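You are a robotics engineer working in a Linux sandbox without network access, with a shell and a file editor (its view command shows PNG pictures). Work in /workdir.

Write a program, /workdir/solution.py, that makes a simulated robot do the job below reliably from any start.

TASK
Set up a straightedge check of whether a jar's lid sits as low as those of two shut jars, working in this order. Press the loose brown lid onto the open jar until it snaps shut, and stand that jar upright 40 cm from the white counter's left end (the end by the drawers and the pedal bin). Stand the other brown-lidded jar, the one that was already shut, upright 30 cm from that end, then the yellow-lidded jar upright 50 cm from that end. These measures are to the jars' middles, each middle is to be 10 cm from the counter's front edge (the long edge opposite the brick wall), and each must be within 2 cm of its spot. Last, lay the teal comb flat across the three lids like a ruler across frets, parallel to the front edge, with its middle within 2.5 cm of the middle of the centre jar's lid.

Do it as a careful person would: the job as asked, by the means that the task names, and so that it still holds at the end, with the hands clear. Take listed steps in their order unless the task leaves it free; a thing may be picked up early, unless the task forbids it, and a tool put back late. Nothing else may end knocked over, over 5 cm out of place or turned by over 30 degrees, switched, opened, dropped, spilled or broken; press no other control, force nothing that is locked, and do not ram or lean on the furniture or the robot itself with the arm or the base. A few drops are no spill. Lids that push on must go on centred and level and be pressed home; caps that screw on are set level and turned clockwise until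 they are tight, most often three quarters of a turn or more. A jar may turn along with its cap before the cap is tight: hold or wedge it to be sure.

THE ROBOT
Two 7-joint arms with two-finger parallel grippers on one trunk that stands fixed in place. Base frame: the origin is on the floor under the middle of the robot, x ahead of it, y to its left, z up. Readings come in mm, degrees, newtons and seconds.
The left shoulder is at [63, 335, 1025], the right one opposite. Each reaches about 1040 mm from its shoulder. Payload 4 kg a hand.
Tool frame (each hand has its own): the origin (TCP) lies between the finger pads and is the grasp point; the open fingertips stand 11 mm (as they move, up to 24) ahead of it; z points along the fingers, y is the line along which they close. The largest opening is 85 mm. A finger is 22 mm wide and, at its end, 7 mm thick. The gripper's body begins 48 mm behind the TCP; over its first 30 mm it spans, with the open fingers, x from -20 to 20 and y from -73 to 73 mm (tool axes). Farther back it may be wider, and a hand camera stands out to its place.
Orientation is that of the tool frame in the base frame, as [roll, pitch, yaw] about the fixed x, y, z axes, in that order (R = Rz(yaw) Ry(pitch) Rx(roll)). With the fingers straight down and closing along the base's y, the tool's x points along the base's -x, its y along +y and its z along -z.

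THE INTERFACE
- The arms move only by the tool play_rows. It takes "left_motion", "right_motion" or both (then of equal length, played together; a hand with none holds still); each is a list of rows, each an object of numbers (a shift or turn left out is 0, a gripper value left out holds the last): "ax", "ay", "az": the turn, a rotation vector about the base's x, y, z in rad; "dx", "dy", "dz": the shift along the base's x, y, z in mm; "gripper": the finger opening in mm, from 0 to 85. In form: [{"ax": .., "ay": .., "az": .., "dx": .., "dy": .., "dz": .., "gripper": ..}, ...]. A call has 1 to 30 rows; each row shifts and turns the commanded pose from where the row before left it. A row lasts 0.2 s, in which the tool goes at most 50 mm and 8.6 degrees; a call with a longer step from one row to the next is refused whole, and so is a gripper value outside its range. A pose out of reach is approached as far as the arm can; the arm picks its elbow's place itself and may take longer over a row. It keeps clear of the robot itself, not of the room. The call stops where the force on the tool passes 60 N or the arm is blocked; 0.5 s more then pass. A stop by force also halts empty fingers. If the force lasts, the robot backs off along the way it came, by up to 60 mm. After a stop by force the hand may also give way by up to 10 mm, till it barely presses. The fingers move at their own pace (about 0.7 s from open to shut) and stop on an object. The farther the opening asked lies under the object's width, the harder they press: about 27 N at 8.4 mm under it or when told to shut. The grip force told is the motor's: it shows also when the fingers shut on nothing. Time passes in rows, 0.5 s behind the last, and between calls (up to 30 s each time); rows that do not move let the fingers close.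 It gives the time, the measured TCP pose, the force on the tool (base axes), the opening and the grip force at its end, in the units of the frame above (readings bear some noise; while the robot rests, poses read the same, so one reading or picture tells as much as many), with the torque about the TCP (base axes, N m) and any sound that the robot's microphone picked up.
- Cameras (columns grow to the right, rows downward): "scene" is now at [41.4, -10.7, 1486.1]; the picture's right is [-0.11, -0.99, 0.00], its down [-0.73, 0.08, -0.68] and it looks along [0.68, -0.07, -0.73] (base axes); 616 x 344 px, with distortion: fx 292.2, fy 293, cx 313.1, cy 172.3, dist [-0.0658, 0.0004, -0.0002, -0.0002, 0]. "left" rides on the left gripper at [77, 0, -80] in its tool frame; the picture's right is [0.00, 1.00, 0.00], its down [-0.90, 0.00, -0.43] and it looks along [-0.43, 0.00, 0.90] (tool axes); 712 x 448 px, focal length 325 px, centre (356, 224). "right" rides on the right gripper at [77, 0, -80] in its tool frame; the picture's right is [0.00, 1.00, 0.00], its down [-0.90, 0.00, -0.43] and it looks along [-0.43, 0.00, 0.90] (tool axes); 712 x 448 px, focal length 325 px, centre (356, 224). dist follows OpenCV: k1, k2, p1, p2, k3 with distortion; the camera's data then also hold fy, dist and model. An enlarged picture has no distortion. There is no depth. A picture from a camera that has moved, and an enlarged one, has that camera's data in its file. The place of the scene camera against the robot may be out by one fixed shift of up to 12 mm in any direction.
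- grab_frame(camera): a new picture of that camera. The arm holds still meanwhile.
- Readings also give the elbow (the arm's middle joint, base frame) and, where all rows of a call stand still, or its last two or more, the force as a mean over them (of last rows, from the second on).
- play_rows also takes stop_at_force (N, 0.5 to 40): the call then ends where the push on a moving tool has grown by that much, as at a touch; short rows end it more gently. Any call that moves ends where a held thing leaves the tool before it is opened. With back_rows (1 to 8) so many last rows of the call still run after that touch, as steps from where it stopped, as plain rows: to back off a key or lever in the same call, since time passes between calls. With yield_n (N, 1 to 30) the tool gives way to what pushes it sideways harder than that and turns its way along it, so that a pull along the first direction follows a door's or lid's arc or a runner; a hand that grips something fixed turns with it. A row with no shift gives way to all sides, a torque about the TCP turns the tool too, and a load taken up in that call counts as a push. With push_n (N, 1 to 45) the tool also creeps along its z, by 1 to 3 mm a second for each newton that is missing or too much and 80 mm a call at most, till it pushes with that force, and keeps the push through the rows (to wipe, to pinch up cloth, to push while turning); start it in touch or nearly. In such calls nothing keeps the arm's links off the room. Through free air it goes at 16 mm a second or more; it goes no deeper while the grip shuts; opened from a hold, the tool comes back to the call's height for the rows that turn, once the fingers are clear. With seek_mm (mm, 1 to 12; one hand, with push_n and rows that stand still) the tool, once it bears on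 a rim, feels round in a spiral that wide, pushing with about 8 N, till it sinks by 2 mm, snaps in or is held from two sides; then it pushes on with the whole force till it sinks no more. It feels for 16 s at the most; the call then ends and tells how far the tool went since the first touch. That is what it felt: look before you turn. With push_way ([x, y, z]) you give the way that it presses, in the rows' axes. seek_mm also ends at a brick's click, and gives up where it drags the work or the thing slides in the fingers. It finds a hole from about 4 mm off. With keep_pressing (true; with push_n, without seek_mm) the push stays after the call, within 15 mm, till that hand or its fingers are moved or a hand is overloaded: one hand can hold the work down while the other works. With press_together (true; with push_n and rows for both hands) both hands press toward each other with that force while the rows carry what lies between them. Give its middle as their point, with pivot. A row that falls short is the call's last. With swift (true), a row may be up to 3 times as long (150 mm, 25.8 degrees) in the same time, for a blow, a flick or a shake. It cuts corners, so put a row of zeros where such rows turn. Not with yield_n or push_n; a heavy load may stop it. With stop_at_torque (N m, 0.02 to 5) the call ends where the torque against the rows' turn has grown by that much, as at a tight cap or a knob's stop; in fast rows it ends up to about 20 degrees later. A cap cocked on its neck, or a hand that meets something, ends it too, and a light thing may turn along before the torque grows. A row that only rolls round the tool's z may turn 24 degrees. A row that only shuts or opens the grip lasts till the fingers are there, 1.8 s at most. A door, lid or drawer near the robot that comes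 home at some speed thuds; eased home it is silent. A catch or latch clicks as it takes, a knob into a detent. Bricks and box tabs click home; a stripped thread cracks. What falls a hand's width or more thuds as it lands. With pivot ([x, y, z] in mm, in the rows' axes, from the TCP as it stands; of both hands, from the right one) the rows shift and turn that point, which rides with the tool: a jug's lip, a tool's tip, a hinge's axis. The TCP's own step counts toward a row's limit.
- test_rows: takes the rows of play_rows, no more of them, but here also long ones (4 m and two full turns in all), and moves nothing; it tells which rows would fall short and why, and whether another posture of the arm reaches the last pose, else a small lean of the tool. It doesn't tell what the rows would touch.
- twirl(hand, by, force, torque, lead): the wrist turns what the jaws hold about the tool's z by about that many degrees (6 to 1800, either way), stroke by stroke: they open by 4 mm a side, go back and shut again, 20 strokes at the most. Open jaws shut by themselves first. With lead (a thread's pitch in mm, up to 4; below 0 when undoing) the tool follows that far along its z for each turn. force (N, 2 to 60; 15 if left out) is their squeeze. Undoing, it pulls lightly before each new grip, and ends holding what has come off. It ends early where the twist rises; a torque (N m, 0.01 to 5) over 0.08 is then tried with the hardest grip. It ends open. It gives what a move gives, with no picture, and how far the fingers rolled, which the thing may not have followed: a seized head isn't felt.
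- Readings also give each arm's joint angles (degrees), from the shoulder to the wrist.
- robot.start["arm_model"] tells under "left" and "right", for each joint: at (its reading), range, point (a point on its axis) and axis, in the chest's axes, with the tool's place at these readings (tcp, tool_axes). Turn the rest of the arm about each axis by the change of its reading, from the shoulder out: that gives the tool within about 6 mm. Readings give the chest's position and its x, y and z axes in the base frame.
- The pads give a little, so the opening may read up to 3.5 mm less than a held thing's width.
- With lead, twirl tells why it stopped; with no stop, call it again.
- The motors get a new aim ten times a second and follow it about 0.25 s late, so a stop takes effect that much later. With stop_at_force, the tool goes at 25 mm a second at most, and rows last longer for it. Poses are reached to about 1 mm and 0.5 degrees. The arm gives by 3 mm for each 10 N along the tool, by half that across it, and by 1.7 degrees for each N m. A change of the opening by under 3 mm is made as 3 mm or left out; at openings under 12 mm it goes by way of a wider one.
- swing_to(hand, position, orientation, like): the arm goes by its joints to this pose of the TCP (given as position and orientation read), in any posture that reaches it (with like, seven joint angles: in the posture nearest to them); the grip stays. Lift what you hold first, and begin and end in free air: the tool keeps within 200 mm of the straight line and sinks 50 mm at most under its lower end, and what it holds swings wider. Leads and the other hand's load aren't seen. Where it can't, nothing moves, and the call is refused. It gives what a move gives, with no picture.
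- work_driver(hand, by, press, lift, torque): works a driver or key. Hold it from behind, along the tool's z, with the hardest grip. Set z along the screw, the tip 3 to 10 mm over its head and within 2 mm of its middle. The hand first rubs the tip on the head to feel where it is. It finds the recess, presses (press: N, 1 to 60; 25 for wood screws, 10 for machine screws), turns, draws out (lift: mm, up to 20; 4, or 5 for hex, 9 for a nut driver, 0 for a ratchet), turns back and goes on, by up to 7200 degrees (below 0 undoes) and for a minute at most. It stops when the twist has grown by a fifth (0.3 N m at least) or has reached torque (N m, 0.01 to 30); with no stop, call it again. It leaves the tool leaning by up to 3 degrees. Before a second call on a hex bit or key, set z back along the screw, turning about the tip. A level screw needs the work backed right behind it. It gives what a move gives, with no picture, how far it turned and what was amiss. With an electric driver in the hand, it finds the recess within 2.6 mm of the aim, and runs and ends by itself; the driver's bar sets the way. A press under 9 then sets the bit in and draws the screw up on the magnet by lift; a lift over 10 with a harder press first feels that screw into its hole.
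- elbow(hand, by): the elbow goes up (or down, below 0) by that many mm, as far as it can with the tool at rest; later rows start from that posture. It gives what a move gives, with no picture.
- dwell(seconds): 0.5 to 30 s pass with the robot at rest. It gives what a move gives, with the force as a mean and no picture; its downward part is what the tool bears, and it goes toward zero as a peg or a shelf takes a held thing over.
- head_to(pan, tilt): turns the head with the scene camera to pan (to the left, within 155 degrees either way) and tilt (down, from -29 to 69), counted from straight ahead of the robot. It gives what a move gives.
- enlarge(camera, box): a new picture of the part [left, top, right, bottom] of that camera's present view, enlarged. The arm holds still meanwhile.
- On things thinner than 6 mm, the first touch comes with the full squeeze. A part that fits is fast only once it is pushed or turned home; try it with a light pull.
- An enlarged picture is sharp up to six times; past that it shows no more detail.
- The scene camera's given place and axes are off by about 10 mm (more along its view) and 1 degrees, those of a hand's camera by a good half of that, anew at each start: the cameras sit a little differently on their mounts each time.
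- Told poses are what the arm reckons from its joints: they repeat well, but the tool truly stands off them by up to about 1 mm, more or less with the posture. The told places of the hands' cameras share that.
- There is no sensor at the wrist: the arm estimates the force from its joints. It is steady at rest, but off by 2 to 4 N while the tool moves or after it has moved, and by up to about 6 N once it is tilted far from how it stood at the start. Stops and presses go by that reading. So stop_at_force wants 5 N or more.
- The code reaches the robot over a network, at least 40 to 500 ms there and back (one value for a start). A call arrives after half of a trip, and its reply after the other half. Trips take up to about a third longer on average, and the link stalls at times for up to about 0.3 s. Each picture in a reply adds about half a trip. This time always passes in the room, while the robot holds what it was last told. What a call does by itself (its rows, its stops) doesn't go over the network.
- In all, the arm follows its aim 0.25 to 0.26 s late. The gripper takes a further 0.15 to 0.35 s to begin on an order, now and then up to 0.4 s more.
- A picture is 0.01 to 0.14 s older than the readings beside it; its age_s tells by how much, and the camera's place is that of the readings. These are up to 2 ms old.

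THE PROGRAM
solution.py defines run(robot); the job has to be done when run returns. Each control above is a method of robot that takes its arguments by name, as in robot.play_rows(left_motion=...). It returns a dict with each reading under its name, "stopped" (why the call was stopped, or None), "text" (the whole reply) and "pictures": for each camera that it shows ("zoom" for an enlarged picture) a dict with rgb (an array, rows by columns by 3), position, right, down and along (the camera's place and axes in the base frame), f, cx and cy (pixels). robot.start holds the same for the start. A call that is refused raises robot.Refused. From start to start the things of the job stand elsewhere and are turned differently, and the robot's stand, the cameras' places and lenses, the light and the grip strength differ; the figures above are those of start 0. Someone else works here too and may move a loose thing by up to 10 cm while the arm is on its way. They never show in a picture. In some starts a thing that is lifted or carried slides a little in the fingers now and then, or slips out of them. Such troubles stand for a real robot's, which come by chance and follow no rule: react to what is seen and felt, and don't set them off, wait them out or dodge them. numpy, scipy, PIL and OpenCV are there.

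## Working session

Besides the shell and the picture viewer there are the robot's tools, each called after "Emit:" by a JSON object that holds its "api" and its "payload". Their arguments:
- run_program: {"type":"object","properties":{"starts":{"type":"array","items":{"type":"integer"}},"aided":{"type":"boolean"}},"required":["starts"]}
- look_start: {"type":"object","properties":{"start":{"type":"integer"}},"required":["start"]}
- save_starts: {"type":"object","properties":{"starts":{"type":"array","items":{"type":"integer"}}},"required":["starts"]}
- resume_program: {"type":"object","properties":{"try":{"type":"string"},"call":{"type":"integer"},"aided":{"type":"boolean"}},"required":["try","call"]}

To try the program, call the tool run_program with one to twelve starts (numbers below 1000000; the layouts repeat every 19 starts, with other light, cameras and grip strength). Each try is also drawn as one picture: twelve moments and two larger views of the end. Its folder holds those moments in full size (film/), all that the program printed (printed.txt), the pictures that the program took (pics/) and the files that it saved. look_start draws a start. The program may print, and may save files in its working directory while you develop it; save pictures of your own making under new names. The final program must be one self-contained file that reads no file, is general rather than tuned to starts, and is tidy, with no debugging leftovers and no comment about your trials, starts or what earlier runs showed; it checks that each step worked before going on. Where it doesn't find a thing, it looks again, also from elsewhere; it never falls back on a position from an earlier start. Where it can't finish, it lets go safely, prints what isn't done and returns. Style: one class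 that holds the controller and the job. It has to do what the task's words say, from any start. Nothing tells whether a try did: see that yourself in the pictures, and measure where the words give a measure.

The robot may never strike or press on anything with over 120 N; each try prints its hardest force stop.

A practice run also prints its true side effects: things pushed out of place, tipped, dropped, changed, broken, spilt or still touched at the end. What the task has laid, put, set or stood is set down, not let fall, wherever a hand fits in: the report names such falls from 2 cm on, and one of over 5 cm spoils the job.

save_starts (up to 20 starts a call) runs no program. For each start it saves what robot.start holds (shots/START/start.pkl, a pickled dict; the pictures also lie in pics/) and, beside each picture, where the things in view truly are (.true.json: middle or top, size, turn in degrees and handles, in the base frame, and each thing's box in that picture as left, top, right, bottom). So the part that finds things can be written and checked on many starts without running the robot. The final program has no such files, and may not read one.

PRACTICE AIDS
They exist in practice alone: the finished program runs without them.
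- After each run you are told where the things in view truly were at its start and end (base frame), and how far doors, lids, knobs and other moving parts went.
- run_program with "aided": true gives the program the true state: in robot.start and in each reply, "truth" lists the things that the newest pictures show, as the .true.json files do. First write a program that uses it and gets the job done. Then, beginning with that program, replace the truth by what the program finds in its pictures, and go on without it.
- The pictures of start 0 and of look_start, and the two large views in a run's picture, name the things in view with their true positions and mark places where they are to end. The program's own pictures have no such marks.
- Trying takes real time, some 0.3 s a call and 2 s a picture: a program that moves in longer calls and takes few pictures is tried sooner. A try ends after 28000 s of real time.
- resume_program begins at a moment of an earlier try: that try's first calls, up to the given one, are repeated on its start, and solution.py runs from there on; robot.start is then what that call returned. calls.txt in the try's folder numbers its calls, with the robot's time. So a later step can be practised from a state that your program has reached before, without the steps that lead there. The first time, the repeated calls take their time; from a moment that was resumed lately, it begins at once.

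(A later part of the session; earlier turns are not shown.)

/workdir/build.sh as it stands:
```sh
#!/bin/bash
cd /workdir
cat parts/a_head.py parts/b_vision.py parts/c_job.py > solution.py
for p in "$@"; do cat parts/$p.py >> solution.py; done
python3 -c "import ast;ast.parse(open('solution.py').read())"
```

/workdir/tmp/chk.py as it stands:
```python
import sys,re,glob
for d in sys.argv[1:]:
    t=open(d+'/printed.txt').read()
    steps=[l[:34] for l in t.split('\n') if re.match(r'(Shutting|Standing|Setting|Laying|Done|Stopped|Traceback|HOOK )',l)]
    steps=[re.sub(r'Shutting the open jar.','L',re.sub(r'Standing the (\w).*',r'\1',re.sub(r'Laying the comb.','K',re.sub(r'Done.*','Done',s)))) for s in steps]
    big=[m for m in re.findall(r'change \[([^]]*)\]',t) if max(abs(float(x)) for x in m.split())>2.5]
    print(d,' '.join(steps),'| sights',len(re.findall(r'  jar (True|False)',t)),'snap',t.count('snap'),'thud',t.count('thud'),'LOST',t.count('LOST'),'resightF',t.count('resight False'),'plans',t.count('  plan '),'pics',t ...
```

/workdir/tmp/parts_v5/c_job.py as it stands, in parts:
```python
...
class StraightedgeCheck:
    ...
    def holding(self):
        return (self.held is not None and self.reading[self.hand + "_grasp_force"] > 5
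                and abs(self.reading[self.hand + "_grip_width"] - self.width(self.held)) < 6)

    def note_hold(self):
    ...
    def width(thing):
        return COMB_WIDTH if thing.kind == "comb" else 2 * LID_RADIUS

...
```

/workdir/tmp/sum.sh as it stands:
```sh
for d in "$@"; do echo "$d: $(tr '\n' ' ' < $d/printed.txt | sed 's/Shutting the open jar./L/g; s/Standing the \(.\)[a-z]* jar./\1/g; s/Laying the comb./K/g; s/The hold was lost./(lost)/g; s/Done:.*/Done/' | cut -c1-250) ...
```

View /workdir/runs/031_start171/film.png

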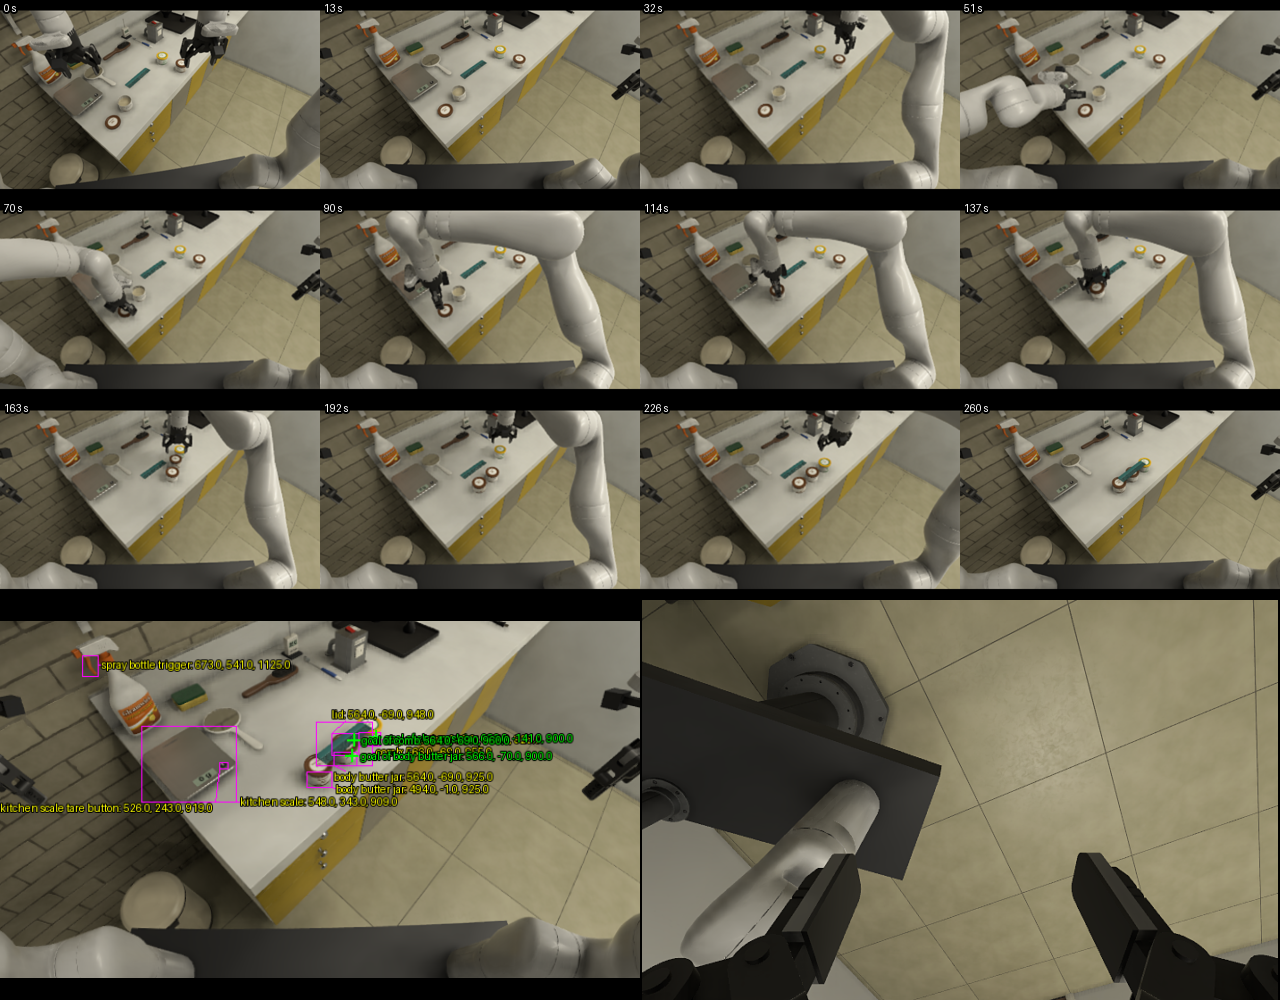

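```bash
cd /workdir && sh tmp/sum.sh runs/031_*; sed -n 400,560p parts/c_job.py
```

```text
runs/031_start161: L c b y (lost) y K (lost) K Done
runs/031_start162: L c b y K Done
runs/031_start163: L c b y K Done
runs/031_start164: L c b y K Done
runs/031_start165: L c b y K Done
runs/031_start166: L c b y K Done
runs/031_start167: L c b b y K Done
runs/031_start168: L c b y K Done
runs/031_start169: L c b y K Done
runs/031_start170: L c b y K Done
runs/031_start171: L (lost) c b (lost) b y (lost) y K Done
runs/031_start172: L c b y K Done
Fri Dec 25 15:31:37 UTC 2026
        """How awkward it is to set a thing down like this. The lid is to stay over the counter on its way."""
        others = [t for other, t in self.things.items() if name not in (other, "comb") and apart(t.top, goal) > 10]
        pose = self.grip_pose(name, goal, UP, heading, lean)
        overhang = max(0, 55 - self.edge_gap(goal - SIGHTING_GAP * way(heading))) if name == "lid" else 0
        return self.pose_cost(hand, pose, self.opening_for(self.things[name]), others) + 2 * overhang

    def plan(self, name, goal):
        """The hand, the lean and the headings for taking a thing to a goal; None if none will do."""
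        thing, opening = self.things[name], self.opening_for(self.things[name])
        others = [t for other, t in self.things.items() if other != name]
        if thing.top[2] > self.counter + 15 and name in THICKNESS:
            others = [t for t in others if apart(footprint(thing), t.top).min() > LID_RADIUS]
        route = self.route(name, goal)
        step, alongs = (180, (0, -25, 25)) if name == "comb" else (15, (0,))
        options = []
        for hand, lean in product(SHOULDER, range(0, 56, 4)):
            picks, puts = [], []
            for turn in range(-180, 181, step):
                heading = (wrap(thing.yaw, 180) if name == "comb" else self.yaw) + turn
                for along in alongs:
                    pose = self.grip_pose(name, thing.top, thing.normal, heading, lean, along)
                    picks.append((self.pose_cost(hand, pose, opening, others) + 0.4 * abs(along), pose, along))
                puts.append((self.placing_cost(hand, name, goal, self.yaw + turn, lean), self.yaw + turn))
            options += [(a + b + 0.15 * abs(heading - pose[3]) + 4 * (hand != self.hand) + 8 * self.misses[hand],
                         hand, lean, pose, along, heading)
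                        for (a, pose, along), (b, heading) in product(picks, puts) if a + b < np.inf]
        for _, hand, lean, pose, along, heading in sorted(options, key=lambda option: option[0]):
            headings = np.linspace(pose[3], heading, len(route))
            if all(stretch(hand, self.grip_pose(name, point, UP, h, lean, along)) <= ARM_SPAN
                   for point, h in zip(route, headings)):
                return SimpleNamespace(hand=hand, lean=lean, pick=pose, along=along, heading=heading,
                                       route=route, headings=headings, source=thing.top, goal=goal)
        return None

    def route(self, name, goal):
        """Waypoints for a thing's top. A jar goes low and round the others where there is a way."""
        thing = self.things[name]
        above = self.counter + SHUT_HEIGHT + 13 + THICKNESS.get(name, SHUT_HEIGHT)
        best = (np.inf, [at_height(thing.top, above), at_height(goal, above)])
        if name in THICKNESS:
            return best[1]
        start, end = (at_height(point, self.counter + SHUT_HEIGHT + LIFT) for point in (thing.top, goal))
        tall = np.array([t.top for other, t in self.things.items() if other != name and other not in THICKNESS])
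        side = np.cross(UP, end - start) / max(apart(start, end), 1)
        for offset, first, second in product(range(-160, 161, 10), (0, 0.15, 0.3, 0.5), (0.55, 0.7, 0.85, 1)):
            corners = [start, *(start + part * (end - start) + offset * side for part in (first, second)), end]
            points = np.vstack([np.linspace(a, b, 15) for a, b in zip(corners, corners[1:])])
            gap = apart(points[:, None], tall).min(axis=1) - 2 * LID_RADIUS - 8
            inside = self.edge_gap(points)
            if gap.min() < min(gap[0], gap[-1], 4) - 1 or inside.min() < min(inside[0], inside[-1], 45) - 1:
                continue
            cost = (apart(points[1:], points[:-1]).sum() + 8 * max(0, 16 - gap.min())
                    + 2 * max(0, JAR_RADIUS + 5 - self.room_at(points).min()))
            if cost < best[0] - 0.1:
                best = (cost, corners if offset else [start, end])
        return best[1]

    def poke_pose(self, thing, point, shift=0.0):
        """The hand and the pose that put the shut fingertips on a point of a thing's top and can slide it."""
        others = [t for t in self.things.values() if t is not thing and apart(t.top, thing.top) > 10]
        options = []
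        for hand, lean, turn in product(SHOULDER, range(0, 46, 5), range(-180, 181, 15)):
            pose = np.array([0, 0, 0, self.yaw + turn, lean, 0])
            pose[:3] = point - axes_of(pose) @ [-PAD_HALF_WIDTH * (lean > 0), 0, tip_depth(0)]
            cost = max(self.pose_cost(hand, end, 0, others) for end in (pose, shifted(pose, shift)))
            options.append((cost + 0.65 * lean + 4 * (hand != self.hand), hand, pose))
        cost, hand, pose = min(options, key=lambda option: option[0])
        if cost == np.inf:
            raise RuntimeError("no hand can get at a thing that has to be moved")
        return hand, pose

    def free_place(self, name):
        """The nearest place for a thing's top that is handy and clear of the other things and the jars' spots."""
        thing = self.things[name]
        others = [t for other, t in self.things.items() if other != name]
        others += [SimpleNamespace(kind="open", top=self.spot(jar), normal=UP) for jar in SPOTS]

        def cost(place):
            outline = footprint(thing, place, self.yaw)
            gap = min(gap_to(other, outline).min() for other in others)
            cramp = max(0, 420 - min(apart(place, shoulder) for shoulder in SHOULDER.values()))
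            return (apart(place, thing.top) + 20 * max(0, 48 - gap) + 20 * max(0, 18 - self.room_at(outline).min())
                    + 50 * max(0, 20 - self.edge_gap(outline).min()) + 5 * cramp)

        place = min((self.on_counter(s, d) for s in range(80, 661, 15) for d in range(60, 271, 10)), key=cost)
        return place + THICKNESS.get(name, SHUT_HEIGHT) * UP

    def on_counter(self, from_end, from_front):
        return at_height(self.corner + from_end * way(self.yaw) + from_front * way(self.yaw + 90), self.counter)

    def spot(self, name):
        return self.on_counter(*SPOTS[name]) + SHUT_HEIGHT * UP

    def edge_gap(self, points):
        """How far inside the front edge and the left end the points are."""
        return np.minimum((points - self.corner) @ way(self.yaw), (points - self.corner) @ way(self.yaw + 90))

    def room_at(self, points):
        """The distance from each point to the nearest clutter on the counter."""
        return map_coordinates(self.room, ((points - self.map[0, 0])[:, :2] / 4.0).T, order=1, mode="nearest")

    def mark_obstacle(self, pose, opening):
        for side in (-1, 1):
            self.clutter |= apart(self.map, pose[:3] + axes_of(pose) @ finger_points(opening, side)[1]) < 6
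        self.room = 4.0 * distance_transform_edt(~self.clutter)

    # ------------------------------------------------------------ looking

    def survey(self):
        """Finds the counter's edges, calibrates both hand cameras and finds the things."""
        for hand in ("right", "left"):
            self.hand = hand
            self.move(shifted(self.aim[hand], max(PARKED[hand][2] - self.aim[hand][2], 0) * UP))
            self.move(PARKED[hand], opening=WIDE_OPEN)
            self.posture[hand] = self.joints()
        for pan, tilt in ((0, 56), (-20, 50), (20, 62)):
            self.robot.head_to(pan=pan, tilt=tilt)
            found = fit_corner(*counter_edges(self.picture("scene"), (550, 0), 520, self.counter),
                               np.arange(-90, 90, 0.5))
            if found:
                break
        else:
            raise RuntimeError("the counter's corner is not in view")
        self.corner, self.yaw = found
        views = self.calibrate("right", [(560, 150), (380, 150)]) + self.calibrate("left", [(330, 150), (170, 150)])
        self.measure_counter(views)
        self.identify(views)

    def calibrate(self, hand, stations):
        """Looks over the counter, then at one lid from several sides, to learn how the camera truly sits."""
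        self.hand = hand
        overviews, views = [self.view_from_above(self.on_counter(*station)) for station in stations], []
        for distance in (170, 220, 270, 200):
            lids = [lid for view in overviews[-len(stations):] for lid in find_lids(
                view, *sight_area(view, self.counter), (self.counter + LID_HEIGHT, self.counter + SHUT_HEIGHT))]
            if lids:
                target = min(lids, key=lambda lid: (not lid.exact, apart(lid.top, SHOULDER[hand]))).top
                for turn, lean, aside in ((80, 0, 0), (25, 40, 60), (-25, 10, -60), (-80, 0, 0)):
                    heading = bearing(hand, target) + turn
                    self.travel(self.viewing_pose(hand, target + aside * way(heading + 90), distance, heading, lean))
                    views.append(self.picture(hand))
                fit = fit_mount(overviews + views, self.counter, self.counter_doubt)
                if fit:
                    (self.mount[hand], self.counter), self.counter_doubt = fit, 0.7
                    for view in overviews:
                        remount(view, self.mount[hand])
                    return overviews
            overviews += [self.view_from_above(self.on_counter(s, 200)) for s in (200, 550)]
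        raise RuntimeError(f"the {hand} camera shows no lid to be calibrated on")

    def measure_counter(self, views):
        for station in ((120, 120), (450, 120), None):
            edges = [counter_edges(view, *sight_area(view, self.counter), self.counter) for view in views]
            edges = [(points[keep], normals[keep]) for view, (points, normals) in zip(views, edges)
                     for keep in [np.sum((points - view.origin) * normals, axis=1) > -10]]
            found = fit_corner(*(np.vstack(column) for column in zip(*edges)),
                               self.yaw + np.arange(-5, 5, 0.25), self.corner)
            if found:
                self.corner, self.yaw = found
                return
            if station:
```

```bash
cd /workdir && ./build.sh z_dev && echo built
```

```text
built
```

Emit:
{"api": "run_program", "payload": {"starts": [171,161,167], "aided": true}}

```text
start 171: the program ran to its end; ended at 209 s after 150 calls; force stops 0; side effects: none; picture: runs/032_start171/film.png
truly, at the start (base frame, mm): body butter jar middle [446.0, 96.0, 925.0], turned 80.0 degrees; counter front strip top [594.0, -56.0, 900.0], turned -45.0 degrees; body butter jar middle [665.0, -226.0, 925.0], turned -45.0 degrees; clay mask jar middle [750.0, -127.0, 925.0], turned -45.0 degrees; comb middle [636.0, 29.0, 902.0], turned -45.0 degrees; lid middle [368.0, 156.0, 905.0], turned -45.0 degrees; kitchen scale tare button middle [526.0, 243.0, 919.0], slid to -0.0 (shut 0.0, open 2.0); kitchen scale middle [548.0, 343.0, 909.0], turned -45.0 degrees; lid middle [665.0, -226.0, 948.0], turned -45.0 degrees; hand mirror middle [672.0, 241.0, 906.0], turned 48.0 degrees; lid middle [750.0, -127.0, 948.0], turned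 -45.0 degrees; spray bottle trigger middle [673.0, 541.0, 1125.0], turned to -0.0 degrees (shut 0.0, open 20.0)
truly, at the end (base frame, mm): body butter jar middle [566.0, -72.0, 925.0], turned 81.0 degrees; body butter jar middle [492.0, -1.0, 925.0], turned -45.0 degrees; clay mask jar middle [636.0, -142.0, 925.0], turned -45.0 degrees; comb middle [568.0, -71.0, 955.0], turned -45.0 degrees; lid middle [566.0, -72.0, 948.0], turned -44.0 degrees; kitchen scale middle [548.0, 343.0, 909.0], turned -45.0 degrees; kitchen scale tare button middle [526.0, 243.0, 919.0], slid to -0.0 (shut 0.0, open 2.0); spray bottle trigger middle [673.0, 541.0, 1125.0], turned to -0.0 degrees (shut 0.0, open 20.0)
truly, parts that move: kitchen scale tare button slides from 0 (shut) to 2 (open) mm: -0 at the start, -0 to -0 on the way, -0 at the end; spray bottle trigger turns from 0 (shut) to 20 (open) degrees: -0 at the start, -0 to -0 on the way, -0 at the end; outlet switch turns from -12 (shut) to 12 (open) degrees: -12 at the start, -12 to -12 on the way, -12 at the end; second drawer slides from 0 (shut) to 485 (open) mm: 0 at the start, 0 to 0 on the way, 0 at the end

start 161: the program ran to its end; ended at 195 s after 148 calls; force stops 0; side effects: none; picture: runs/032_start161/film.png
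truly, at the start (base frame, mm): body butter jar middle [474.0, 49.0, 925.0], turned -45.0 degrees; counter front strip top [629.0, -92.0, 900.0], turned -45.0 degrees; body butter jar middle [700.0, -262.0, 925.0], turned -45.0 degrees; clay mask jar middle [785.0, -163.0, 925.0], turned -45.0 degrees; comb middle [663.0, 13.0, 902.0], turned -45.0 degrees; lid middle [403.0, 120.0, 905.0], turned -45.0 degrees; kitchen scale tare button middle [561.0, 208.0, 919.0], slid to -0.0 (shut 0.0, open 2.0); kitchen scale middle [583.0, 308.0, 909.0], turned -45.0 degrees; hand mirror middle [707.0, 205.0, 906.0], turned 48.0 degrees; top drawer middle [675.0, 116.0, 750.0], slid to -0.0 (shut 0.0, open 485.0); lid middle [700.0, -262.0, 948.0], turned -45.0 degrees
truly, at the end (base frame, mm): body butter jar middle [600.0, -106.0, 925.0], turned -44.0 degrees; body butter jar middle [531.0, -36.0, 925.0], turned -45.0 degrees; clay mask jar middle [672.0, -177.0, 925.0], turned -45.0 degrees; comb middle [602.0, -106.0, 955.0], turned -45.0 degrees; lid middle [600.0, -106.0, 948.0], turned -44.0 degrees; kitchen scale middle [583.0, 308.0, 909.0], turned -45.0 degrees; spray bottle trigger middle [709.0, 505.0, 1125.0], turned to -0.0 degrees (shut 0.0, open 20.0); kitchen scale tare button middle [561.0, 208.0, 919.0], slid to -0.0 (shut 0.0, open 2.0)
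truly, parts that move: kitchen scale tare button slides from 0 (shut) to 2 (open) mm: -0 at the start, -0 to -0 on the way, -0 at the end; top drawer slides from 0 (shut) to 485 (open) mm: -0 at the start, -0 to -0 on the way, -0 at the end; spray bottle trigger turns from 0 (shut) to 20 (open) degrees: -0 at the start, -0 to -0 on the way, -0 at the end; outlet switch turns from -12 (shut) to 12 (open) degrees: -12 at the start, -12 to -12 on the way, -12 at the end; second drawer slides from 0 (shut) to 485 (open) mm: 0 at the start, 0 to 0 on the way, 0 at the end

start 167: the program ran to its end; ended at 200 s after 149 calls; force stops 0; side effects: none; picture: runs/032_start167/film.png
truly, at the start (base frame, mm): body butter jar middle [474.0, 50.0, 925.0], turned -45.0 degrees; counter front strip top [629.0, -92.0, 900.0], turned -45.0 degrees; body butter jar middle [700.0, -261.0, 925.0], turned -45.0 degrees; clay mask jar middle [785.0, -162.0, 925.0], turned -45.0 degrees; comb middle [680.0, -9.0, 902.0], turned -45.0 degrees; lid middle [403.0, 120.0, 905.0], turned -45.0 degrees; kitchen scale tare button middle [561.0, 208.0, 919.0], slid to -0.0 (shut 0.0, open 2.0); kitchen scale middle [583.0, 308.0, 909.0], turned -45.0 degrees; hand mirror middle [707.0, 206.0, 906.0], turned 48.0 degrees; top drawer middle [675.0, 117.0, 750.0], slid to -0.0 (shut 0.0, open 485.0)
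truly, at the end (base frame, mm): body butter jar middle [600.0, -109.0, 925.0], turned -44.0 degrees; body butter jar middle [528.0, -37.0, 925.0], turned -45.0 degrees; clay mask jar middle [669.0, -178.0, 925.0], turned -45.0 degrees; comb middle [601.0, -110.0, 955.0], turned -45.0 degrees; lid middle [600.0, -109.0, 948.0], turned -45.0 degrees; kitchen scale middle [583.0, 308.0, 909.0], turned -45.0 degrees; spray bottle trigger middle [709.0, 506.0, 1125.0], turned to -0.0 degrees (shut 0.0, open 20.0); kitchen scale tare button middle [561.0, 208.0, 919.0], slid to -0.0 (shut 0.0, open 2.0)
truly, parts that move: kitchen scale tare button slides from 0 (shut) to 2 (open) mm: -0 at the start, -0 to -0 on the way, -0 at the end; top drawer slides from 0 (shut) to 485 (open) mm: -0 at the start, -0 to -0 on the way, -0 at the end; spray bottle trigger turns from 0 (shut) to 20 (open) degrees: -0 at the start, -0 to -0 on the way, -0 at the end; second drawer slides from 0 (shut) to 485 (open) mm: 0 at the start, 0 to 0 on the way, 0 at the end
```

```bash
cd /workdir && ./build.sh && md5sum solution.py && python3 tmp/chk.py runs/032_*; for s in 171 161 167; do echo == $s; grep -n -B5 -A6 "hold was lost" runs/032_start$s/printed.txt | cut -c1-190; done
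```

```text
d88460c799aa720086f7d45e9d1ced79  solution.py
runs/032_start161 L c b y K Done | sights 1 snap 1 thud 0 LOST 0 resightF 0 plans 5 pics 42 reach 0 None 0 slides []
runs/032_start167 L c b y K Done | sights 1 snap 1 thud 0 LOST 0 resightF 0 plans 5 pics 42 reach 0 None 0 slides []
runs/032_start171 L c b y K Done | sights 1 snap 1 thud 0 LOST 0 resightF 0 plans 5 pics 42 reach 0 None 0 slides []
== 171
== 161
== 167
```

```bash
cd /workdir && awk '{printf "%s:%s:%s  ", $1,$2,substr($4,1,4)} NR%10==0{print ""}' runs/031_start171/calls.txt; echo; ls runs/031_start171/pics | grep png | tr '\n' ' '
```

```text
1:1.3:play  2:6.0:play  3:6.8:play  4:11.4:play  5:12.6:head  6:12.7:grab  7:16.7:play  8:16.8:grab  9:19.1:play  10:19.2:grab  
11:23.3:play  12:23.4:grab  13:26.6:play  14:26.7:grab  15:29.4:play  16:29.5:grab  17:32.0:play  18:32.1:grab  19:37.2:play  20:41.0:play  
21:41.1:grab  22:43.6:play  23:43.7:grab  24:47.5:play  25:47.6:grab  26:50.7:play  27:51.0:grab  28:53.9:play  29:54.0:grab  30:56.7:play  
31:56.8:grab  32:64.2:play  33:64.3:test  34:64.5:grab  35:65.8:play  36:70.1:play  37:71.6:play  38:72.5:play  39:72.6:grab  40:73.9:play  
41:74.9:play  42:76.2:play  43:77.5:play  44:78.6:play  45:78.7:grab  46:82.3:play  47:86.5:swin  48:90.3:play  49:90.5:test  50:90.6:grab  
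51:91.8:play  52:96.1:play  53:97.8:play  54:98.6:play  55:98.7:grab  56:100.0:play  57:101.2:play  58:101.3:grab  59:102.8:play  60:104.8:play  
61:105.0:grab  62:106.8:play  63:106.9:grab  64:108.2:play  65:109.6:play  66:111.5:play  67:114.5:play  68:116.1:play  69:117.1:play  70:117.9:play  
71:118.8:play  72:119.8:play  73:121.1:play  74:122.4:play  75:123.4:play  76:126.0:play  77:126.2:grab  78:128.8:play  79:129.0:test  80:129.1:grab  
81:130.2:play  82:133.0:play  83:133.1:grab  84:134.4:play  85:135.5:play  86:135.6:grab  87:136.5:play  88:139.2:play  89:139.3:grab  90:140.2:play  
91:141.2:play  92:143.5:play  93:144.7:play  94:146.1:play  95:147.5:play  96:147.6:grab  97:150.3:play  98:150.4:test  99:150.6:grab  100:151.7:play  
101:154.5:play  102:154.6:grab  103:155.9:play  104:156.9:play  105:157.1:grab  106:158.0:play  107:160.2:play  108:161.7:play  109:162.7:play  110:164.5:play  
111:164.6:grab  112:166.7:play  113:166.8:test  114:166.9:grab  115:168.0:play  116:170.8:play  117:170.9:grab  118:172.5:play  119:173.5:play  120:173.6:grab  
121:174.6:play  122:176.2:play  123:176.3:grab  124:178.2:play  125:178.3:grab  126:179.9:play  127:180.1:grab  128:181.0:play  129:182.0:play  130:184.1:play  
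131:185.3:play  132:186.7:play  133:188.5:play  134:188.7:grab  135:191.5:play  136:191.6:test  137:191.7:grab  138:192.8:play  139:195.6:play  140:195.7:grab  
141:198.0:play  142:199.0:play  143:199.1:grab  144:200.1:play  145:201.4:play  146:202.7:play  147:203.7:play  148:204.9:play  149:205.0:grab  150:207.2:play  
151:207.3:test  152:207.4:grab  153:208.5:play  154:212.1:play  155:212.2:grab  156:213.5:play  157:214.5:play  158:214.6:grab  159:215.6:play  160:217.0:play  
161:217.1:grab  162:218.0:play  163:219.0:play  164:221.5:play  165:222.7:play  166:223.9:play  167:225.5:play  168:225.7:grab  169:229.2:play  170:232.6:play  
171:232.7:test  172:232.8:grab  173:233.9:play  174:237.9:play  175:239.7:play  176:240.5:play  177:240.6:grab  178:241.9:play  179:242.9:play  180:243.0:grab  
181:244.6:play  182:246.4:play  183:246.6:grab  184:247.5:play  185:248.3:play  186:250.6:play  187:251.9:play  188:252.9:play  189:254.1:play  190:254.2:grab  
191:255.4:play  192:255.5:grab  193:260.1:play  
000_left.png 000_right.png 000_scene.png 008_scene.png 010_right.png 013_right.png 015_right.png 018_right.png 020_right.png 023_right.png 027_left.png 030_left.png 032_left.png 035_left.png 037_left.png 040_left.png 044_left.png 050_left.png 057_left.png 064_right.png 070_right.png 074_right.png 077_right.png 080_right.png 096_right.png 100_right.png 103_right.png 106_right.png 110_right.png 118_right.png 121_right.png 125_right.png 128_right.png 135_right.png 138_right.png 141_right.png 145_right.png 148_right.png 150_right.png 152_right.png 160_right.png 163_right.png 167_right.png 170_right.png 177_right.png 180_right.png 183_right.png 187_right.png 190_right.png 198_right.png 202_left.png 208_left.png 211_left.png 214_left.png 222_left.png 224_left.png 
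```

```bash
cd /workdir && cat > solution.py <<'E'
def run(robot):
    s = robot.start
    print(s["stopped"], {k: s[k] for k in s if any(w in k for w in ("position", "grip_width", "grasp", "heard")) and "chest" not in k})
E
```

```text
(no output)
```

Emit:
{"api": "resume_program", "payload": {"try": "runs/031_start171", "call": 41}}

```text
start 171: the program ran to its end; ended at 75 s after 0 calls; force stops 0; side effects: cream jar/cap is still touched; picture: runs/033_start171/film.png
truly, at the start (base frame, mm): body butter jar middle [446.0, 96.0, 925.0], turned 80.0 degrees; counter front strip top [594.0, -56.0, 900.0], turned -45.0 degrees; body butter jar middle [665.0, -226.0, 925.0], turned -45.0 degrees; clay mask jar middle [750.0, -127.0, 925.0], turned -45.0 degrees; comb middle [636.0, 29.0, 902.0], turned -45.0 degrees; lid middle [368.0, 156.0, 905.0], turned -45.0 degrees; kitchen scale tare button middle [526.0, 243.0, 919.0], slid to -0.0 (shut 0.0, open 2.0); kitchen scale middle [548.0, 343.0, 909.0], turned -45.0 degrees; lid middle [665.0, -226.0, 948.0], turned -45.0 degrees; hand mirror middle [672.0, 241.0, 906.0], turned 48.0 degrees; lid middle [750.0, -127.0, 948.0], turned -45.0 degrees; spray bottle trigger middle [673.0, 541.0, 1125.0], turned to -0.0 degrees (shut 0.0, open 20.0)
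truly, at the end (base frame, mm): body butter jar middle [446.0, 96.0, 925.0], turned 80.0 degrees; counter front strip top [594.0, -56.0, 900.0], turned -45.0 degrees; body butter jar middle [665.0, -226.0, 925.0], turned -45.0 degrees; clay mask jar middle [750.0, -127.0, 925.0], turned -45.0 degrees; comb middle [636.0, 29.0, 902.0], turned -45.0 degrees; lid middle [367.0, 156.0, 923.0], turned -45.0 degrees; kitchen scale tare button middle [526.0, 243.0, 919.0], slid to -0.0 (shut 0.0, open 2.0); kitchen scale middle [548.0, 343.0, 909.0], turned -45.0 degrees; hand mirror middle [672.0, 241.0, 906.0], turned 48.0 degrees; second drawer middle [640.0, 152.0, 602.0], slid to 0.0 (shut 0.0, open 485.0)
truly, parts that move: kitchen scale tare button slides from 0 (shut) to 2 (open) mm: -0 at the start, -0 to -0 on the way, -0 at the end; spray bottle trigger turns from 0 (shut) to 20 (open) degrees: -0 at the start, -0 to -0 on the way, -0 at the end; outlet switch turns from -12 (shut) to 12 (open) degrees: -12 at the start, -12 to -12 on the way, -12 at the end; second drawer slides from 0 (shut) to 485 (open) mm: 0 at the start, 0 to 0 on the way, 0 at the end
None {'left_position': [366.5, 156.7, 935.1], 'left_grip_width': 71.1, 'left_grasp_force': 0.6, 'right_position': [278.3, -459.9, 1150.1], 'right_grip_width': 85.3, 'right_grasp_force': 0.1}
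```

Emit:
{"api": "resume_program", "payload": {"try": "runs/031_start171", "call": 107}}

```text
start 171: the program ran to its end; ended at 160 s after 0 calls; force stops 0; side effects: cream jar/cap is still touched; picture: runs/034_start171/film.png
truly, at the start (base frame, mm): body butter jar middle [446.0, 96.0, 925.0], turned 80.0 degrees; counter front strip top [594.0, -56.0, 900.0], turned -45.0 degrees; body butter jar middle [665.0, -226.0, 925.0], turned -45.0 degrees; clay mask jar middle [750.0, -127.0, 925.0], turned -45.0 degrees; comb middle [636.0, 29.0, 902.0], turned -45.0 degrees; lid middle [368.0, 156.0, 905.0], turned -45.0 degrees; kitchen scale tare button middle [526.0, 243.0, 919.0], slid to -0.0 (shut 0.0, open 2.0); kitchen scale middle [548.0, 343.0, 909.0], turned -45.0 degrees; lid middle [665.0, -226.0, 948.0], turned -45.0 degrees; hand mirror middle [672.0, 241.0, 906.0], turned 48.0 degrees; lid middle [750.0, -127.0, 948.0], turned -45.0 degrees; spray bottle trigger middle [673.0, 541.0, 1125.0], turned to -0.0 degrees (shut 0.0, open 20.0)
truly, at the end (base frame, mm): body butter jar middle [564.0, -69.0, 925.0], turned 80.0 degrees; body butter jar middle [660.0, -53.0, 942.0], turned -45.0 degrees; clay mask jar middle [750.0, -127.0, 925.0], turned -45.0 degrees; comb middle [636.0, 29.0, 902.0], turned -45.0 degrees; lid middle [564.0, -69.0, 948.0], turned -42.0 degrees; lid middle [660.0, -53.0, 966.0], turned -45.0 degrees; lid middle [750.0, -127.0, 948.0], turned -45.0 degrees; toothbrush middle [979.0, -17.0, 908.0], turned 43.0 degrees; kitchen scale tare button middle [526.0, 243.0, 919.0], slid to -0.0 (shut 0.0, open 2.0); hairbrush middle [906.0, 157.0, 920.0], turned -45.0 degrees; hand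 mirror middle [672.0, 241.0, 906.0], turned 48.0 degrees; kitchen scale middle [548.0, 343.0, 909.0], turned -45.0 degrees; spray bottle trigger middle [673.0, 541.0, 1125.0], turned to -0.0 degrees (shut 0.0, open 20.0); second drawer middle [640.0, 152.0, 602.0], slid to 0.0 (shut 0.0, open 485.0)
truly, parts that move: kitchen scale tare button slides from 0 (shut) to 2 (open) mm: -0 at the start, -0 to -0 on the way, -0 at the end; spray bottle trigger turns from 0 (shut) to 20 (open) degrees: -0 at the start, -0 to -0 on the way, -0 at the end; second drawer slides from 0 (shut) to 485 (open) mm: 0 at the start, 0 to 0 on the way, 0 at the end; outlet switch turns from -12 (shut) to 12 (open) degrees: -12 at the start, -12 to -12 on the way, -12 at the end
None {'left_position': [280.5, 460.2, 1150.5], 'left_grip_width': 85.3, 'left_grasp_force': 0.2, 'right_position': [659.8, -52.5, 966.8], 'right_grip_width': 71.7, 'right_grasp_force': 32.1}
```

```bash
cd /workdir && ./build.sh && md5sum solution.py
```

```text
d88460c799aa720086f7d45e9d1ced79  solution.py
```

```bash
cd /workdir && cat > solution.py <<'E'
def run(robot):
    s = robot.start
    for i in range(4):
        print(s["t"], s["stopped"], s["left_grip_width"], s["left_grasp_force"], s.get("heard"))
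        s = robot.play_rows(left_motion=[{"dz": 0}])
E
grep -hE "w=(6[6-9]|7[0-6]|3[5-9]|4[0-5])\.[0-9] g=[0-4]\.[0-9]" runs/0*/printed.txt | cut -c1-170 | head -30
```

```text
t=32.5 left p=[540.4, -30.8, 932.6] o=[-179.9, 0.0, -45.0] F=[0.3, 0.9, 0.2] T=[-0.23, 0.03, 0.06] w=76.4 g=0.0 j=[34.3, 45.2, -5.7, 59.8, 4.2, 75.2, 5.7] stop=None pics=
t=33.4 left p=[540.4, -30.8, 932.8] o=[-179.9, 0.0, -45.0] F=[0.3, 0.9, 0.3] T=[-0.22, 0.02, 0.06] w=76.4 g=0.0 j=[34.3, 45.2, -5.7, 59.8, 4.2, 75.2, 5.7] stop=None pics=
t=39.0 left p=[540.9, -30.5, 914.6] o=[-179.9, 0.0, -45.1] F=[-0.6, 1.6, 0.8] T=[-0.27, -0.01, 0.09] w=76.4 g=0.3 j=[34.2, 46.0, -5.7, 61.6, 4.3, 72.6, 5.6] stop=stopped 
t=40.1 left p=[541.0, -30.6, 914.6] o=[-179.9, 0.0, -45.1] F=[-0.4, 1.3, 0.3] T=[-0.27, -0.02, 0.09] w=76.4 g=0.3 j=[34.2, 46.0, -5.7, 61.6, 4.3, 72.6, 5.6] stop=None pic
t=41.0 left p=[539.6, -29.7, 931.1] o=[-179.9, 0.1, -45.0] F=[0.1, 1.2, 1.0] T=[-0.33, 0.11, 0.12] w=76.4 g=0.1 j=[34.2, 45.1, -5.7, 60.3, 4.3, 74.9, 5.7] stop=None pics=
t=51.4 left p=[540.2, -30.0, 932.0] o=[-179.9, 0.0, -45.2] F=[-0.5, -1.2, -0.3] T=[0.04, -0.05, 0.0] w=44.3 g=0.0 j=[34.1, 45.1, -5.8, 60.1, 4.3, 75.0, 5.8] stop=None pic
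t=52.2 left p=[540.2, -30.0, 931.9] o=[-179.9, 0.0, -45.2] F=[-0.6, -1.2, -0.2] T=[0.04, -0.07, 0.0] w=44.3 g=0.1 j=[34.1, 45.1, -5.8, 60.1, 4.3, 75.0, 5.8] stop=None pic
t=55.9 left p=[540.5, -29.7, 922.3] o=[-179.9, 0.0, -45.2] F=[-0.1, 0.9, 1.2] T=[-0.16, 0.1, -0.03] w=44.3 g=0.0 j=[34.1, 45.5, -5.8, 61.1, 4.4, 73.6, 5.8] stop=stopped i
t=57.1 left p=[540.6, -29.8, 922.3] o=[-179.9, 0.0, -45.2] F=[0.1, 0.7, 0.5] T=[-0.15, 0.11, -0.03] w=44.3 g=0.0 j=[34.1, 45.5, -5.8, 61.1, 4.4, 73.6, 5.8] stop=None pics
t=58.0 left p=[539.2, -29.6, 931.7] o=[-179.9, 0.0, -44.7] F=[0.5, 1.0, -0.8] T=[-0.24, 0.04, -0.07] w=44.3 g=0.1 j=[34.2, 44.9, -5.7, 60.4, 4.2, 74.8, 5.3] stop=None pic
   t=118.3 l [447.9, 61.0, 946.4, -30.0, 0.1, 0.0] Fz=-0.7 w=76.8 g=0.1    
   t=119.9 l [447.3, 61.0, 1004.8, -30.0, 0.2, 0.0] Fz=-1.4 w=76.8 g=0.0    
   t=197.8 l [642.3, 11.7, 989.7, -44.5, 7.9, 0.1] Fz=-1.8 w=40.1 g=0.1    
   t=222.0 r [680.2, -127.7, 968.0, -0.0, 4.3, 0.1] Fz=3.3 w=71.3 g=3.6    
```

Emit:
{"api": "resume_program", "payload": {"try": "runs/031_start171", "call": 41}}

```text
start 171: the program ran to its end; ended at 78 s after 4 calls; force stops 0; side effects: cream jar/cap is still touched; picture: runs/035_start171/film.png
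truly, at the start (base frame, mm): body butter jar middle [446.0, 96.0, 925.0], turned 80.0 degrees; counter front strip top [594.0, -56.0, 900.0], turned -45.0 degrees; body butter jar middle [665.0, -226.0, 925.0], turned -45.0 degrees; clay mask jar middle [750.0, -127.0, 925.0], turned -45.0 degrees; comb middle [636.0, 29.0, 902.0], turned -45.0 degrees; lid middle [368.0, 156.0, 905.0], turned -45.0 degrees; kitchen scale tare button middle [526.0, 243.0, 919.0], slid to -0.0 (shut 0.0, open 2.0); kitchen scale middle [548.0, 343.0, 909.0], turned -45.0 degrees; lid middle [665.0, -226.0, 948.0], turned -45.0 degrees; hand mirror middle [672.0, 241.0, 906.0], turned 48.0 degrees; lid middle [750.0, -127.0, 948.0], turned -45.0 degrees; spray bottle trigger middle [673.0, 541.0, 1125.0], turned to -0.0 degrees (shut 0.0, open 20.0)
truly, at the end (base frame, mm): body butter jar middle [446.0, 96.0, 925.0], turned 80.0 degrees; counter front strip top [594.0, -56.0, 900.0], turned -45.0 degrees; body butter jar middle [665.0, -226.0, 925.0], turned -45.0 degrees; clay mask jar middle [750.0, -127.0, 925.0], turned -45.0 degrees; comb middle [636.0, 29.0, 902.0], turned -45.0 degrees; lid middle [367.0, 156.0, 922.0], turned -45.0 degrees; kitchen scale middle [548.0, 343.0, 909.0], turned -45.0 degrees; hand mirror middle [672.0, 241.0, 906.0], turned 48.0 degrees; second drawer middle [640.0, 152.0, 602.0], slid to 0.0 (shut 0.0, open 485.0)
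truly, parts that move: kitchen scale tare button slides from 0 (shut) to 2 (open) mm: -0 at the start, -0 to -0 on the way, -0 at the end; spray bottle trigger turns from 0 (shut) to 20 (open) degrees: -0 at the start, -0 to -0 on the way, -0 at the end; second drawer slides from 0 (shut) to 485 (open) mm: 0 at the start, 0 to 0 on the way, 0 at the end
74.9 None 71.1 0.6 None
75.7 None 71.1 32.1 None
76.6 None 71.1 31.6 None
77.4 None 71.1 31.8 None
```

```bash
cd /workdir && ./build.sh && md5sum solution.py
```

```text
d88460c799aa720086f7d45e9d1ced79  solution.py
```

```bash
cd /workdir && grep -l "t=197.8 l \[642.3" runs/0*/printed.txt; grep -h -B5 -A10 "t=197.8 l \[642.3" runs/0*/printed.txt | cut -c1-170; echo; grep -h -B4 -A8 "t=222.0 r \[680.2" runs/0*/printed.txt | cut -c1-170; echo; grep -h "left the tool" runs/0*/printed.txt | cut -c1-130 | head -30; cat parts/x_hook.py
```

```text
runs/018_start33/printed.txt
  resight True  [643.4   8.6 904.3] sl 0.0 err(0.4 -0.4 0.3 yaw 0.1)
   t=195.0 l [642.4, 11.3, 924.2, -44.5, 8.0, 0.1] Fz=2.1 w=40.1 g=42.4    
   t=196.0 l [642.5, 11.4, 941.5, -44.5, 7.9, 0.1] Fz=-0.6 w=40.1 g=43.2    
   PIC 38 left ['take', 'check_held', 'check_held']
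  held:  [643.9   9.2 921.6] sl 0.1 err(0.9 -0.8 0.6 yaw 0.2) change [-0.5 -0.4  0. ]
   t=197.8 l [642.3, 11.7, 989.7, -44.5, 7.9, 0.1] Fz=-1.8 w=40.1 g=0.1    
   t=199.1 l [642.4, 11.8, 990.1, -44.5, 7.9, 0.1] Fz=-1.2 w=53.2 g=0.0    
   t=200.0 l [642.1, 11.8, 1005.6, -44.5, 7.9, 0.1] Fz=0.4 w=53.2 g=0.1    
   t=201.6 l [622.0, 21.1, 1065.8, -29.0, 22.0, 0.0] Fz=1.3 w=85.1 g=0.0    
   PIC 39 left ['put', 'find', 'view_from_above']
  seen: comb err(1.3 -0.4 0.3 yaw 0.6) | yellow err(1.6 -2.1 0.3)
Laying the comb.
  plan comb ('left', 8, -43, -45, 0, [[642.0, 9.0, 970.0], [568.0, -74.0, 970.0]])
   t=203.8 l [640.3, 11.2, 1005.0, -43.1, 8.0, 0.1] Fz=0.2 w=53.2 g=0.1    
   PIC 40 left ['next_step', 'put', 'take']
  seen: comb err(0.7 -0.5 0.3 yaw 0.5) | centre err(0.0 -1.9 0.3)

   t=218.9 r [680.6, -127.4, 948.6, 0.1, 4.2, 0.0] Fz=2.8 w=85.1 g=0.1 {'stop_at_force': 6}   
   PIC 38 right ['put', 'take', 'lower_around']
  resight True  [ 678.8 -127.7  951.8] sl 0.0 
   t=220.8 r [680.6, -127.7, 949.2, 0.1, 4.3, 0.1] Fz=3.5 w=71.5 g=35.8    
   t=222.0 r [680.2, -127.7, 968.0, -0.0, 4.3, 0.1] Fz=3.3 w=71.3 g=3.6    
  held: LOST
The hold was lost.
   t=224.0 r [681.0, -127.8, 973.1, -0.0, 4.5, 0.1] Fz=0.9 w=85.1 g=0.1    
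   t=225.2 r [680.3, -127.4, 1003.4, -0.0, 4.0, 0.1] Fz=1.7 w=85.1 g=0.1    
   t=227.0 r [655.6, -135.7, 1064.9, 18.7, 22.0, 0.1] Fz=1.6 w=85.1 g=0.0    
   PIC 39 right ['take', 'find', 'view_from_above']
  seen: yellow [ 680. -128.  952.]
  plan yellow jar ('right', 4, 0, 0, 0, [[680.0, -128.0, 970.0], [566.0, -143.0, 970.0]])

t=93.6 left p=[642.6, 12.2, 927.8] o=[-179.6, -3.9, -45.5] F=[-1.9, 2.2, -1.6] T=[-0.33, -0.28, 0.21] w=30.4 g=0.1 stop=stopped in
go [494.7 -70.1 970. ] -45 0 t=104.7 left p=[495.1, -70.0, 980.5] o=[179.9, 0.0, -45.0] F=[2.5, 1.1, 1.3] T=[-0.13, 0.38, 0.16] w=
   t=187.6 l [581.4, -43.6, 989.0, -45.0, 4.1, 0.1] Fz=1.1 w=25.5 g=0.1  stopped in row 6 (left hand): the held thing left the too
   t=85.4 l [474.6, 97.6, 986.5, -44.8, -0.1, -0.1] Fz=-0.1 w=52.5 g=0.1  stopped in row 2 (left hand): the held thing left the to
   t=73.1 l [331.7, 120.4, 978.6, -44.8, 8.0, 0.1] Fz=0.6 w=60.3 g=0.2  stopped in row 3 (left hand): the held thing left the tool
   t=153.5 r [630.2, -259.7, 972.0, 0.3, 0.1, -0.2] Fz=-0.3 w=60.3 g=0.6  stopped in row 1 (right hand): the held thing left the t
   t=169.5 r [628.2, -102.7, 971.9, 0.1, 0.1, -0.5] Fz=2.4 w=60.3 g=0.1  stopped in row 8 (right hand): the held thing left the to
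   t=138.6 r [664.8, -126.8, 971.6, 0.2, 0.2, -0.2] Fz=1.7 w=60.5 g=0.1  stopped in row 5 (right hand): the held thing left the to
   t=168.1 r [586.8, -89.8, 972.4, -0.1, -0.0, -0.3] Fz=-1.4 w=58.5 g=0.0  stopped in row 7 (right hand): the held thing left the 
   t=207.4 l [601.4, 47.9, 983.7, -44.7, -0.1, 0.3] Fz=-0.8 w=28.4 g=0.1  stopped in row 4 (left hand): the held thing left the to
   t=184.7 l [615.2, 52.5, 989.5, -44.8, -0.1, 0.0] Fz=-1.6 w=28.4 g=0.0  stopped in row 4 (left hand): the held thing left the to
   t=204.0 l [528.6, -34.5, 989.9, -44.4, 0.0, 0.3] Fz=-0.9 w=28.4 g=0.0  stopped in row 7 (left hand): the held thing left the to

import copy
class Hook(Dev):
    MOVES, SLIPS = 1, 4
    def __init__(s, robot):
        super().__init__(robot); s.rng=np.random.default_rng(int(robot.start['pictures']['scene']['rgb'].sum())+SEED); s.secret=False
        s.moves,s.slips=s.MOVES,s.SLIPS; s.spin=0
    def width(s,thing): return 64 if thing.kind=='open' else super().width(thing)
    def set_down(s):
        if s.secret and s.spin and s.holding():
            s.move(s.aim[s.hand]+[0,0,0,s.spin,0,0],speed=50)
        super().set_down()
    def next_step(s):
        todo=['lid','centre jar'] if 'lid' in s.things else [n for n in SPOTS if not s.stands(n)][:1] or ([] if s.comb_lies() else ['comb'])
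        if todo and s.moves and s.rng.random()<0.4:
            name=s.rng.choice(todo) if s.rng.random()<0.7 else s.rng.choice(list(s.things))
            t=s.things[name]; old=copy.copy(t); others=[o for o in s.things.values() if o is not t]
            for _ in range(200):
                top=at_height(t.top+s.rng.uniform(40,100)*way(s.rng.uniform(0,360)),s.counter+THICKNESS.get(name,RIM_HEIGHT if t.kind=='open' else SHUT_HEIGHT))
                o=footprint(t,top,s.yaw)*[1,1,0]+s.counter*UP
                if min(gap_to(x,o).min() for x in others)>8 and s.edge_gap(o).min()>10 and s.room_at(o).min()>8 and s.plan_ok(name,top): break
            else: top=None
            if top is not None:
                s.moves-=1; s.secret=True; s.spin=0
                print('HOOK move',name[:6],np.round(top-t.top)[:2]); s.put(name,top); s.secret=False
                s.things[name].top,s.things[name].yaw=old.top,old.yaw; print('HOOKED')
        return super().next_step()
    def plan_ok(s,name,top): return StraightedgeCheck.plan(s,name,top) is not None
    def move(s,pose,speed=220,opening=None,guard=None):
        a=s.aim[s.hand]; pose=np.array(pose,float)
        if not s.secret and s.slips and s.holding() and not guard and apart(a,pose)>25 and s.rng.random()<(.55 if s.held.kind=='comb' else .5 if s.held is s.things.get('lid') else .05):
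            s.slips-=1+(s.held.kind!='comb'); f=s.rng.uniform(0.1,1)
            print('HOOK slip',s.held.kind,'%.2f'%f)
            super().move(a+f*(pose-a),speed); s.play([{'gripper':min(s.width(s.held)+8,85)}]); s.follow_hand()
            s.play([{'gripper':s.width(s.held)-12}])
            return 'left the tool'
        return super().move(pose,speed,opening,guard)
SEED=0
def run(robot):
    Hook(robot).run()
```

```bash
cd /workdir && python3 - <<'E'
p='parts/c_job.py'; s=open(p).read()
old='''        return (self.held is not None and self.reading[self.hand + "_grasp_force"] > 5
                and abs(self.reading[self.hand + "_grip_width"] - self.width(self.held)) < 6)
'''
new='''        """Whether the fingers, told to shut further, still stand at the held thing's width."""
        return self.held is not None and abs(self.reading[self.hand + "_grip_width"] - self.width(self.held)) < 6
'''
assert s.count(old)==1
open(p,'w').write(s.replace(old,new))
E
./build.sh && awk 'length>120' solution.py; md5sum solution.py; cp solution.py tmp/final_v6.py; mkdir -p tmp/parts_v6 && cp parts/*.py tmp/parts_v6/
cat > tmp/goal.py <<'E'
import sys,re,numpy as np
# usage: S(x,y) then centre, brown, yellow, comb
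E
grep -n "holding()" solution.py
```

```text
94984870dafc253d83683226b07491fe  solution.py
612:        if plan and not self.seat_lid(plan) and self.holding():
668:            if self.move(shifted(pose, ahead * onward + above * UP), speed=speed, guard=12) or not self.holding():
672:        if self.move(shifted(level, 6.5 * onward - 8 * UP), speed=8, guard=7) and self.holding():
770:        return self.holding()
789:        if not self.holding():
816:        if self.holding():
818:        return self.holding()
830:        if self.holding():
832:        return self.holding()
836:        if self.holding():
1265:        if self.holding():
1278:        was_holding = self.holding()
1286:                if was_holding and not self.holding():
```

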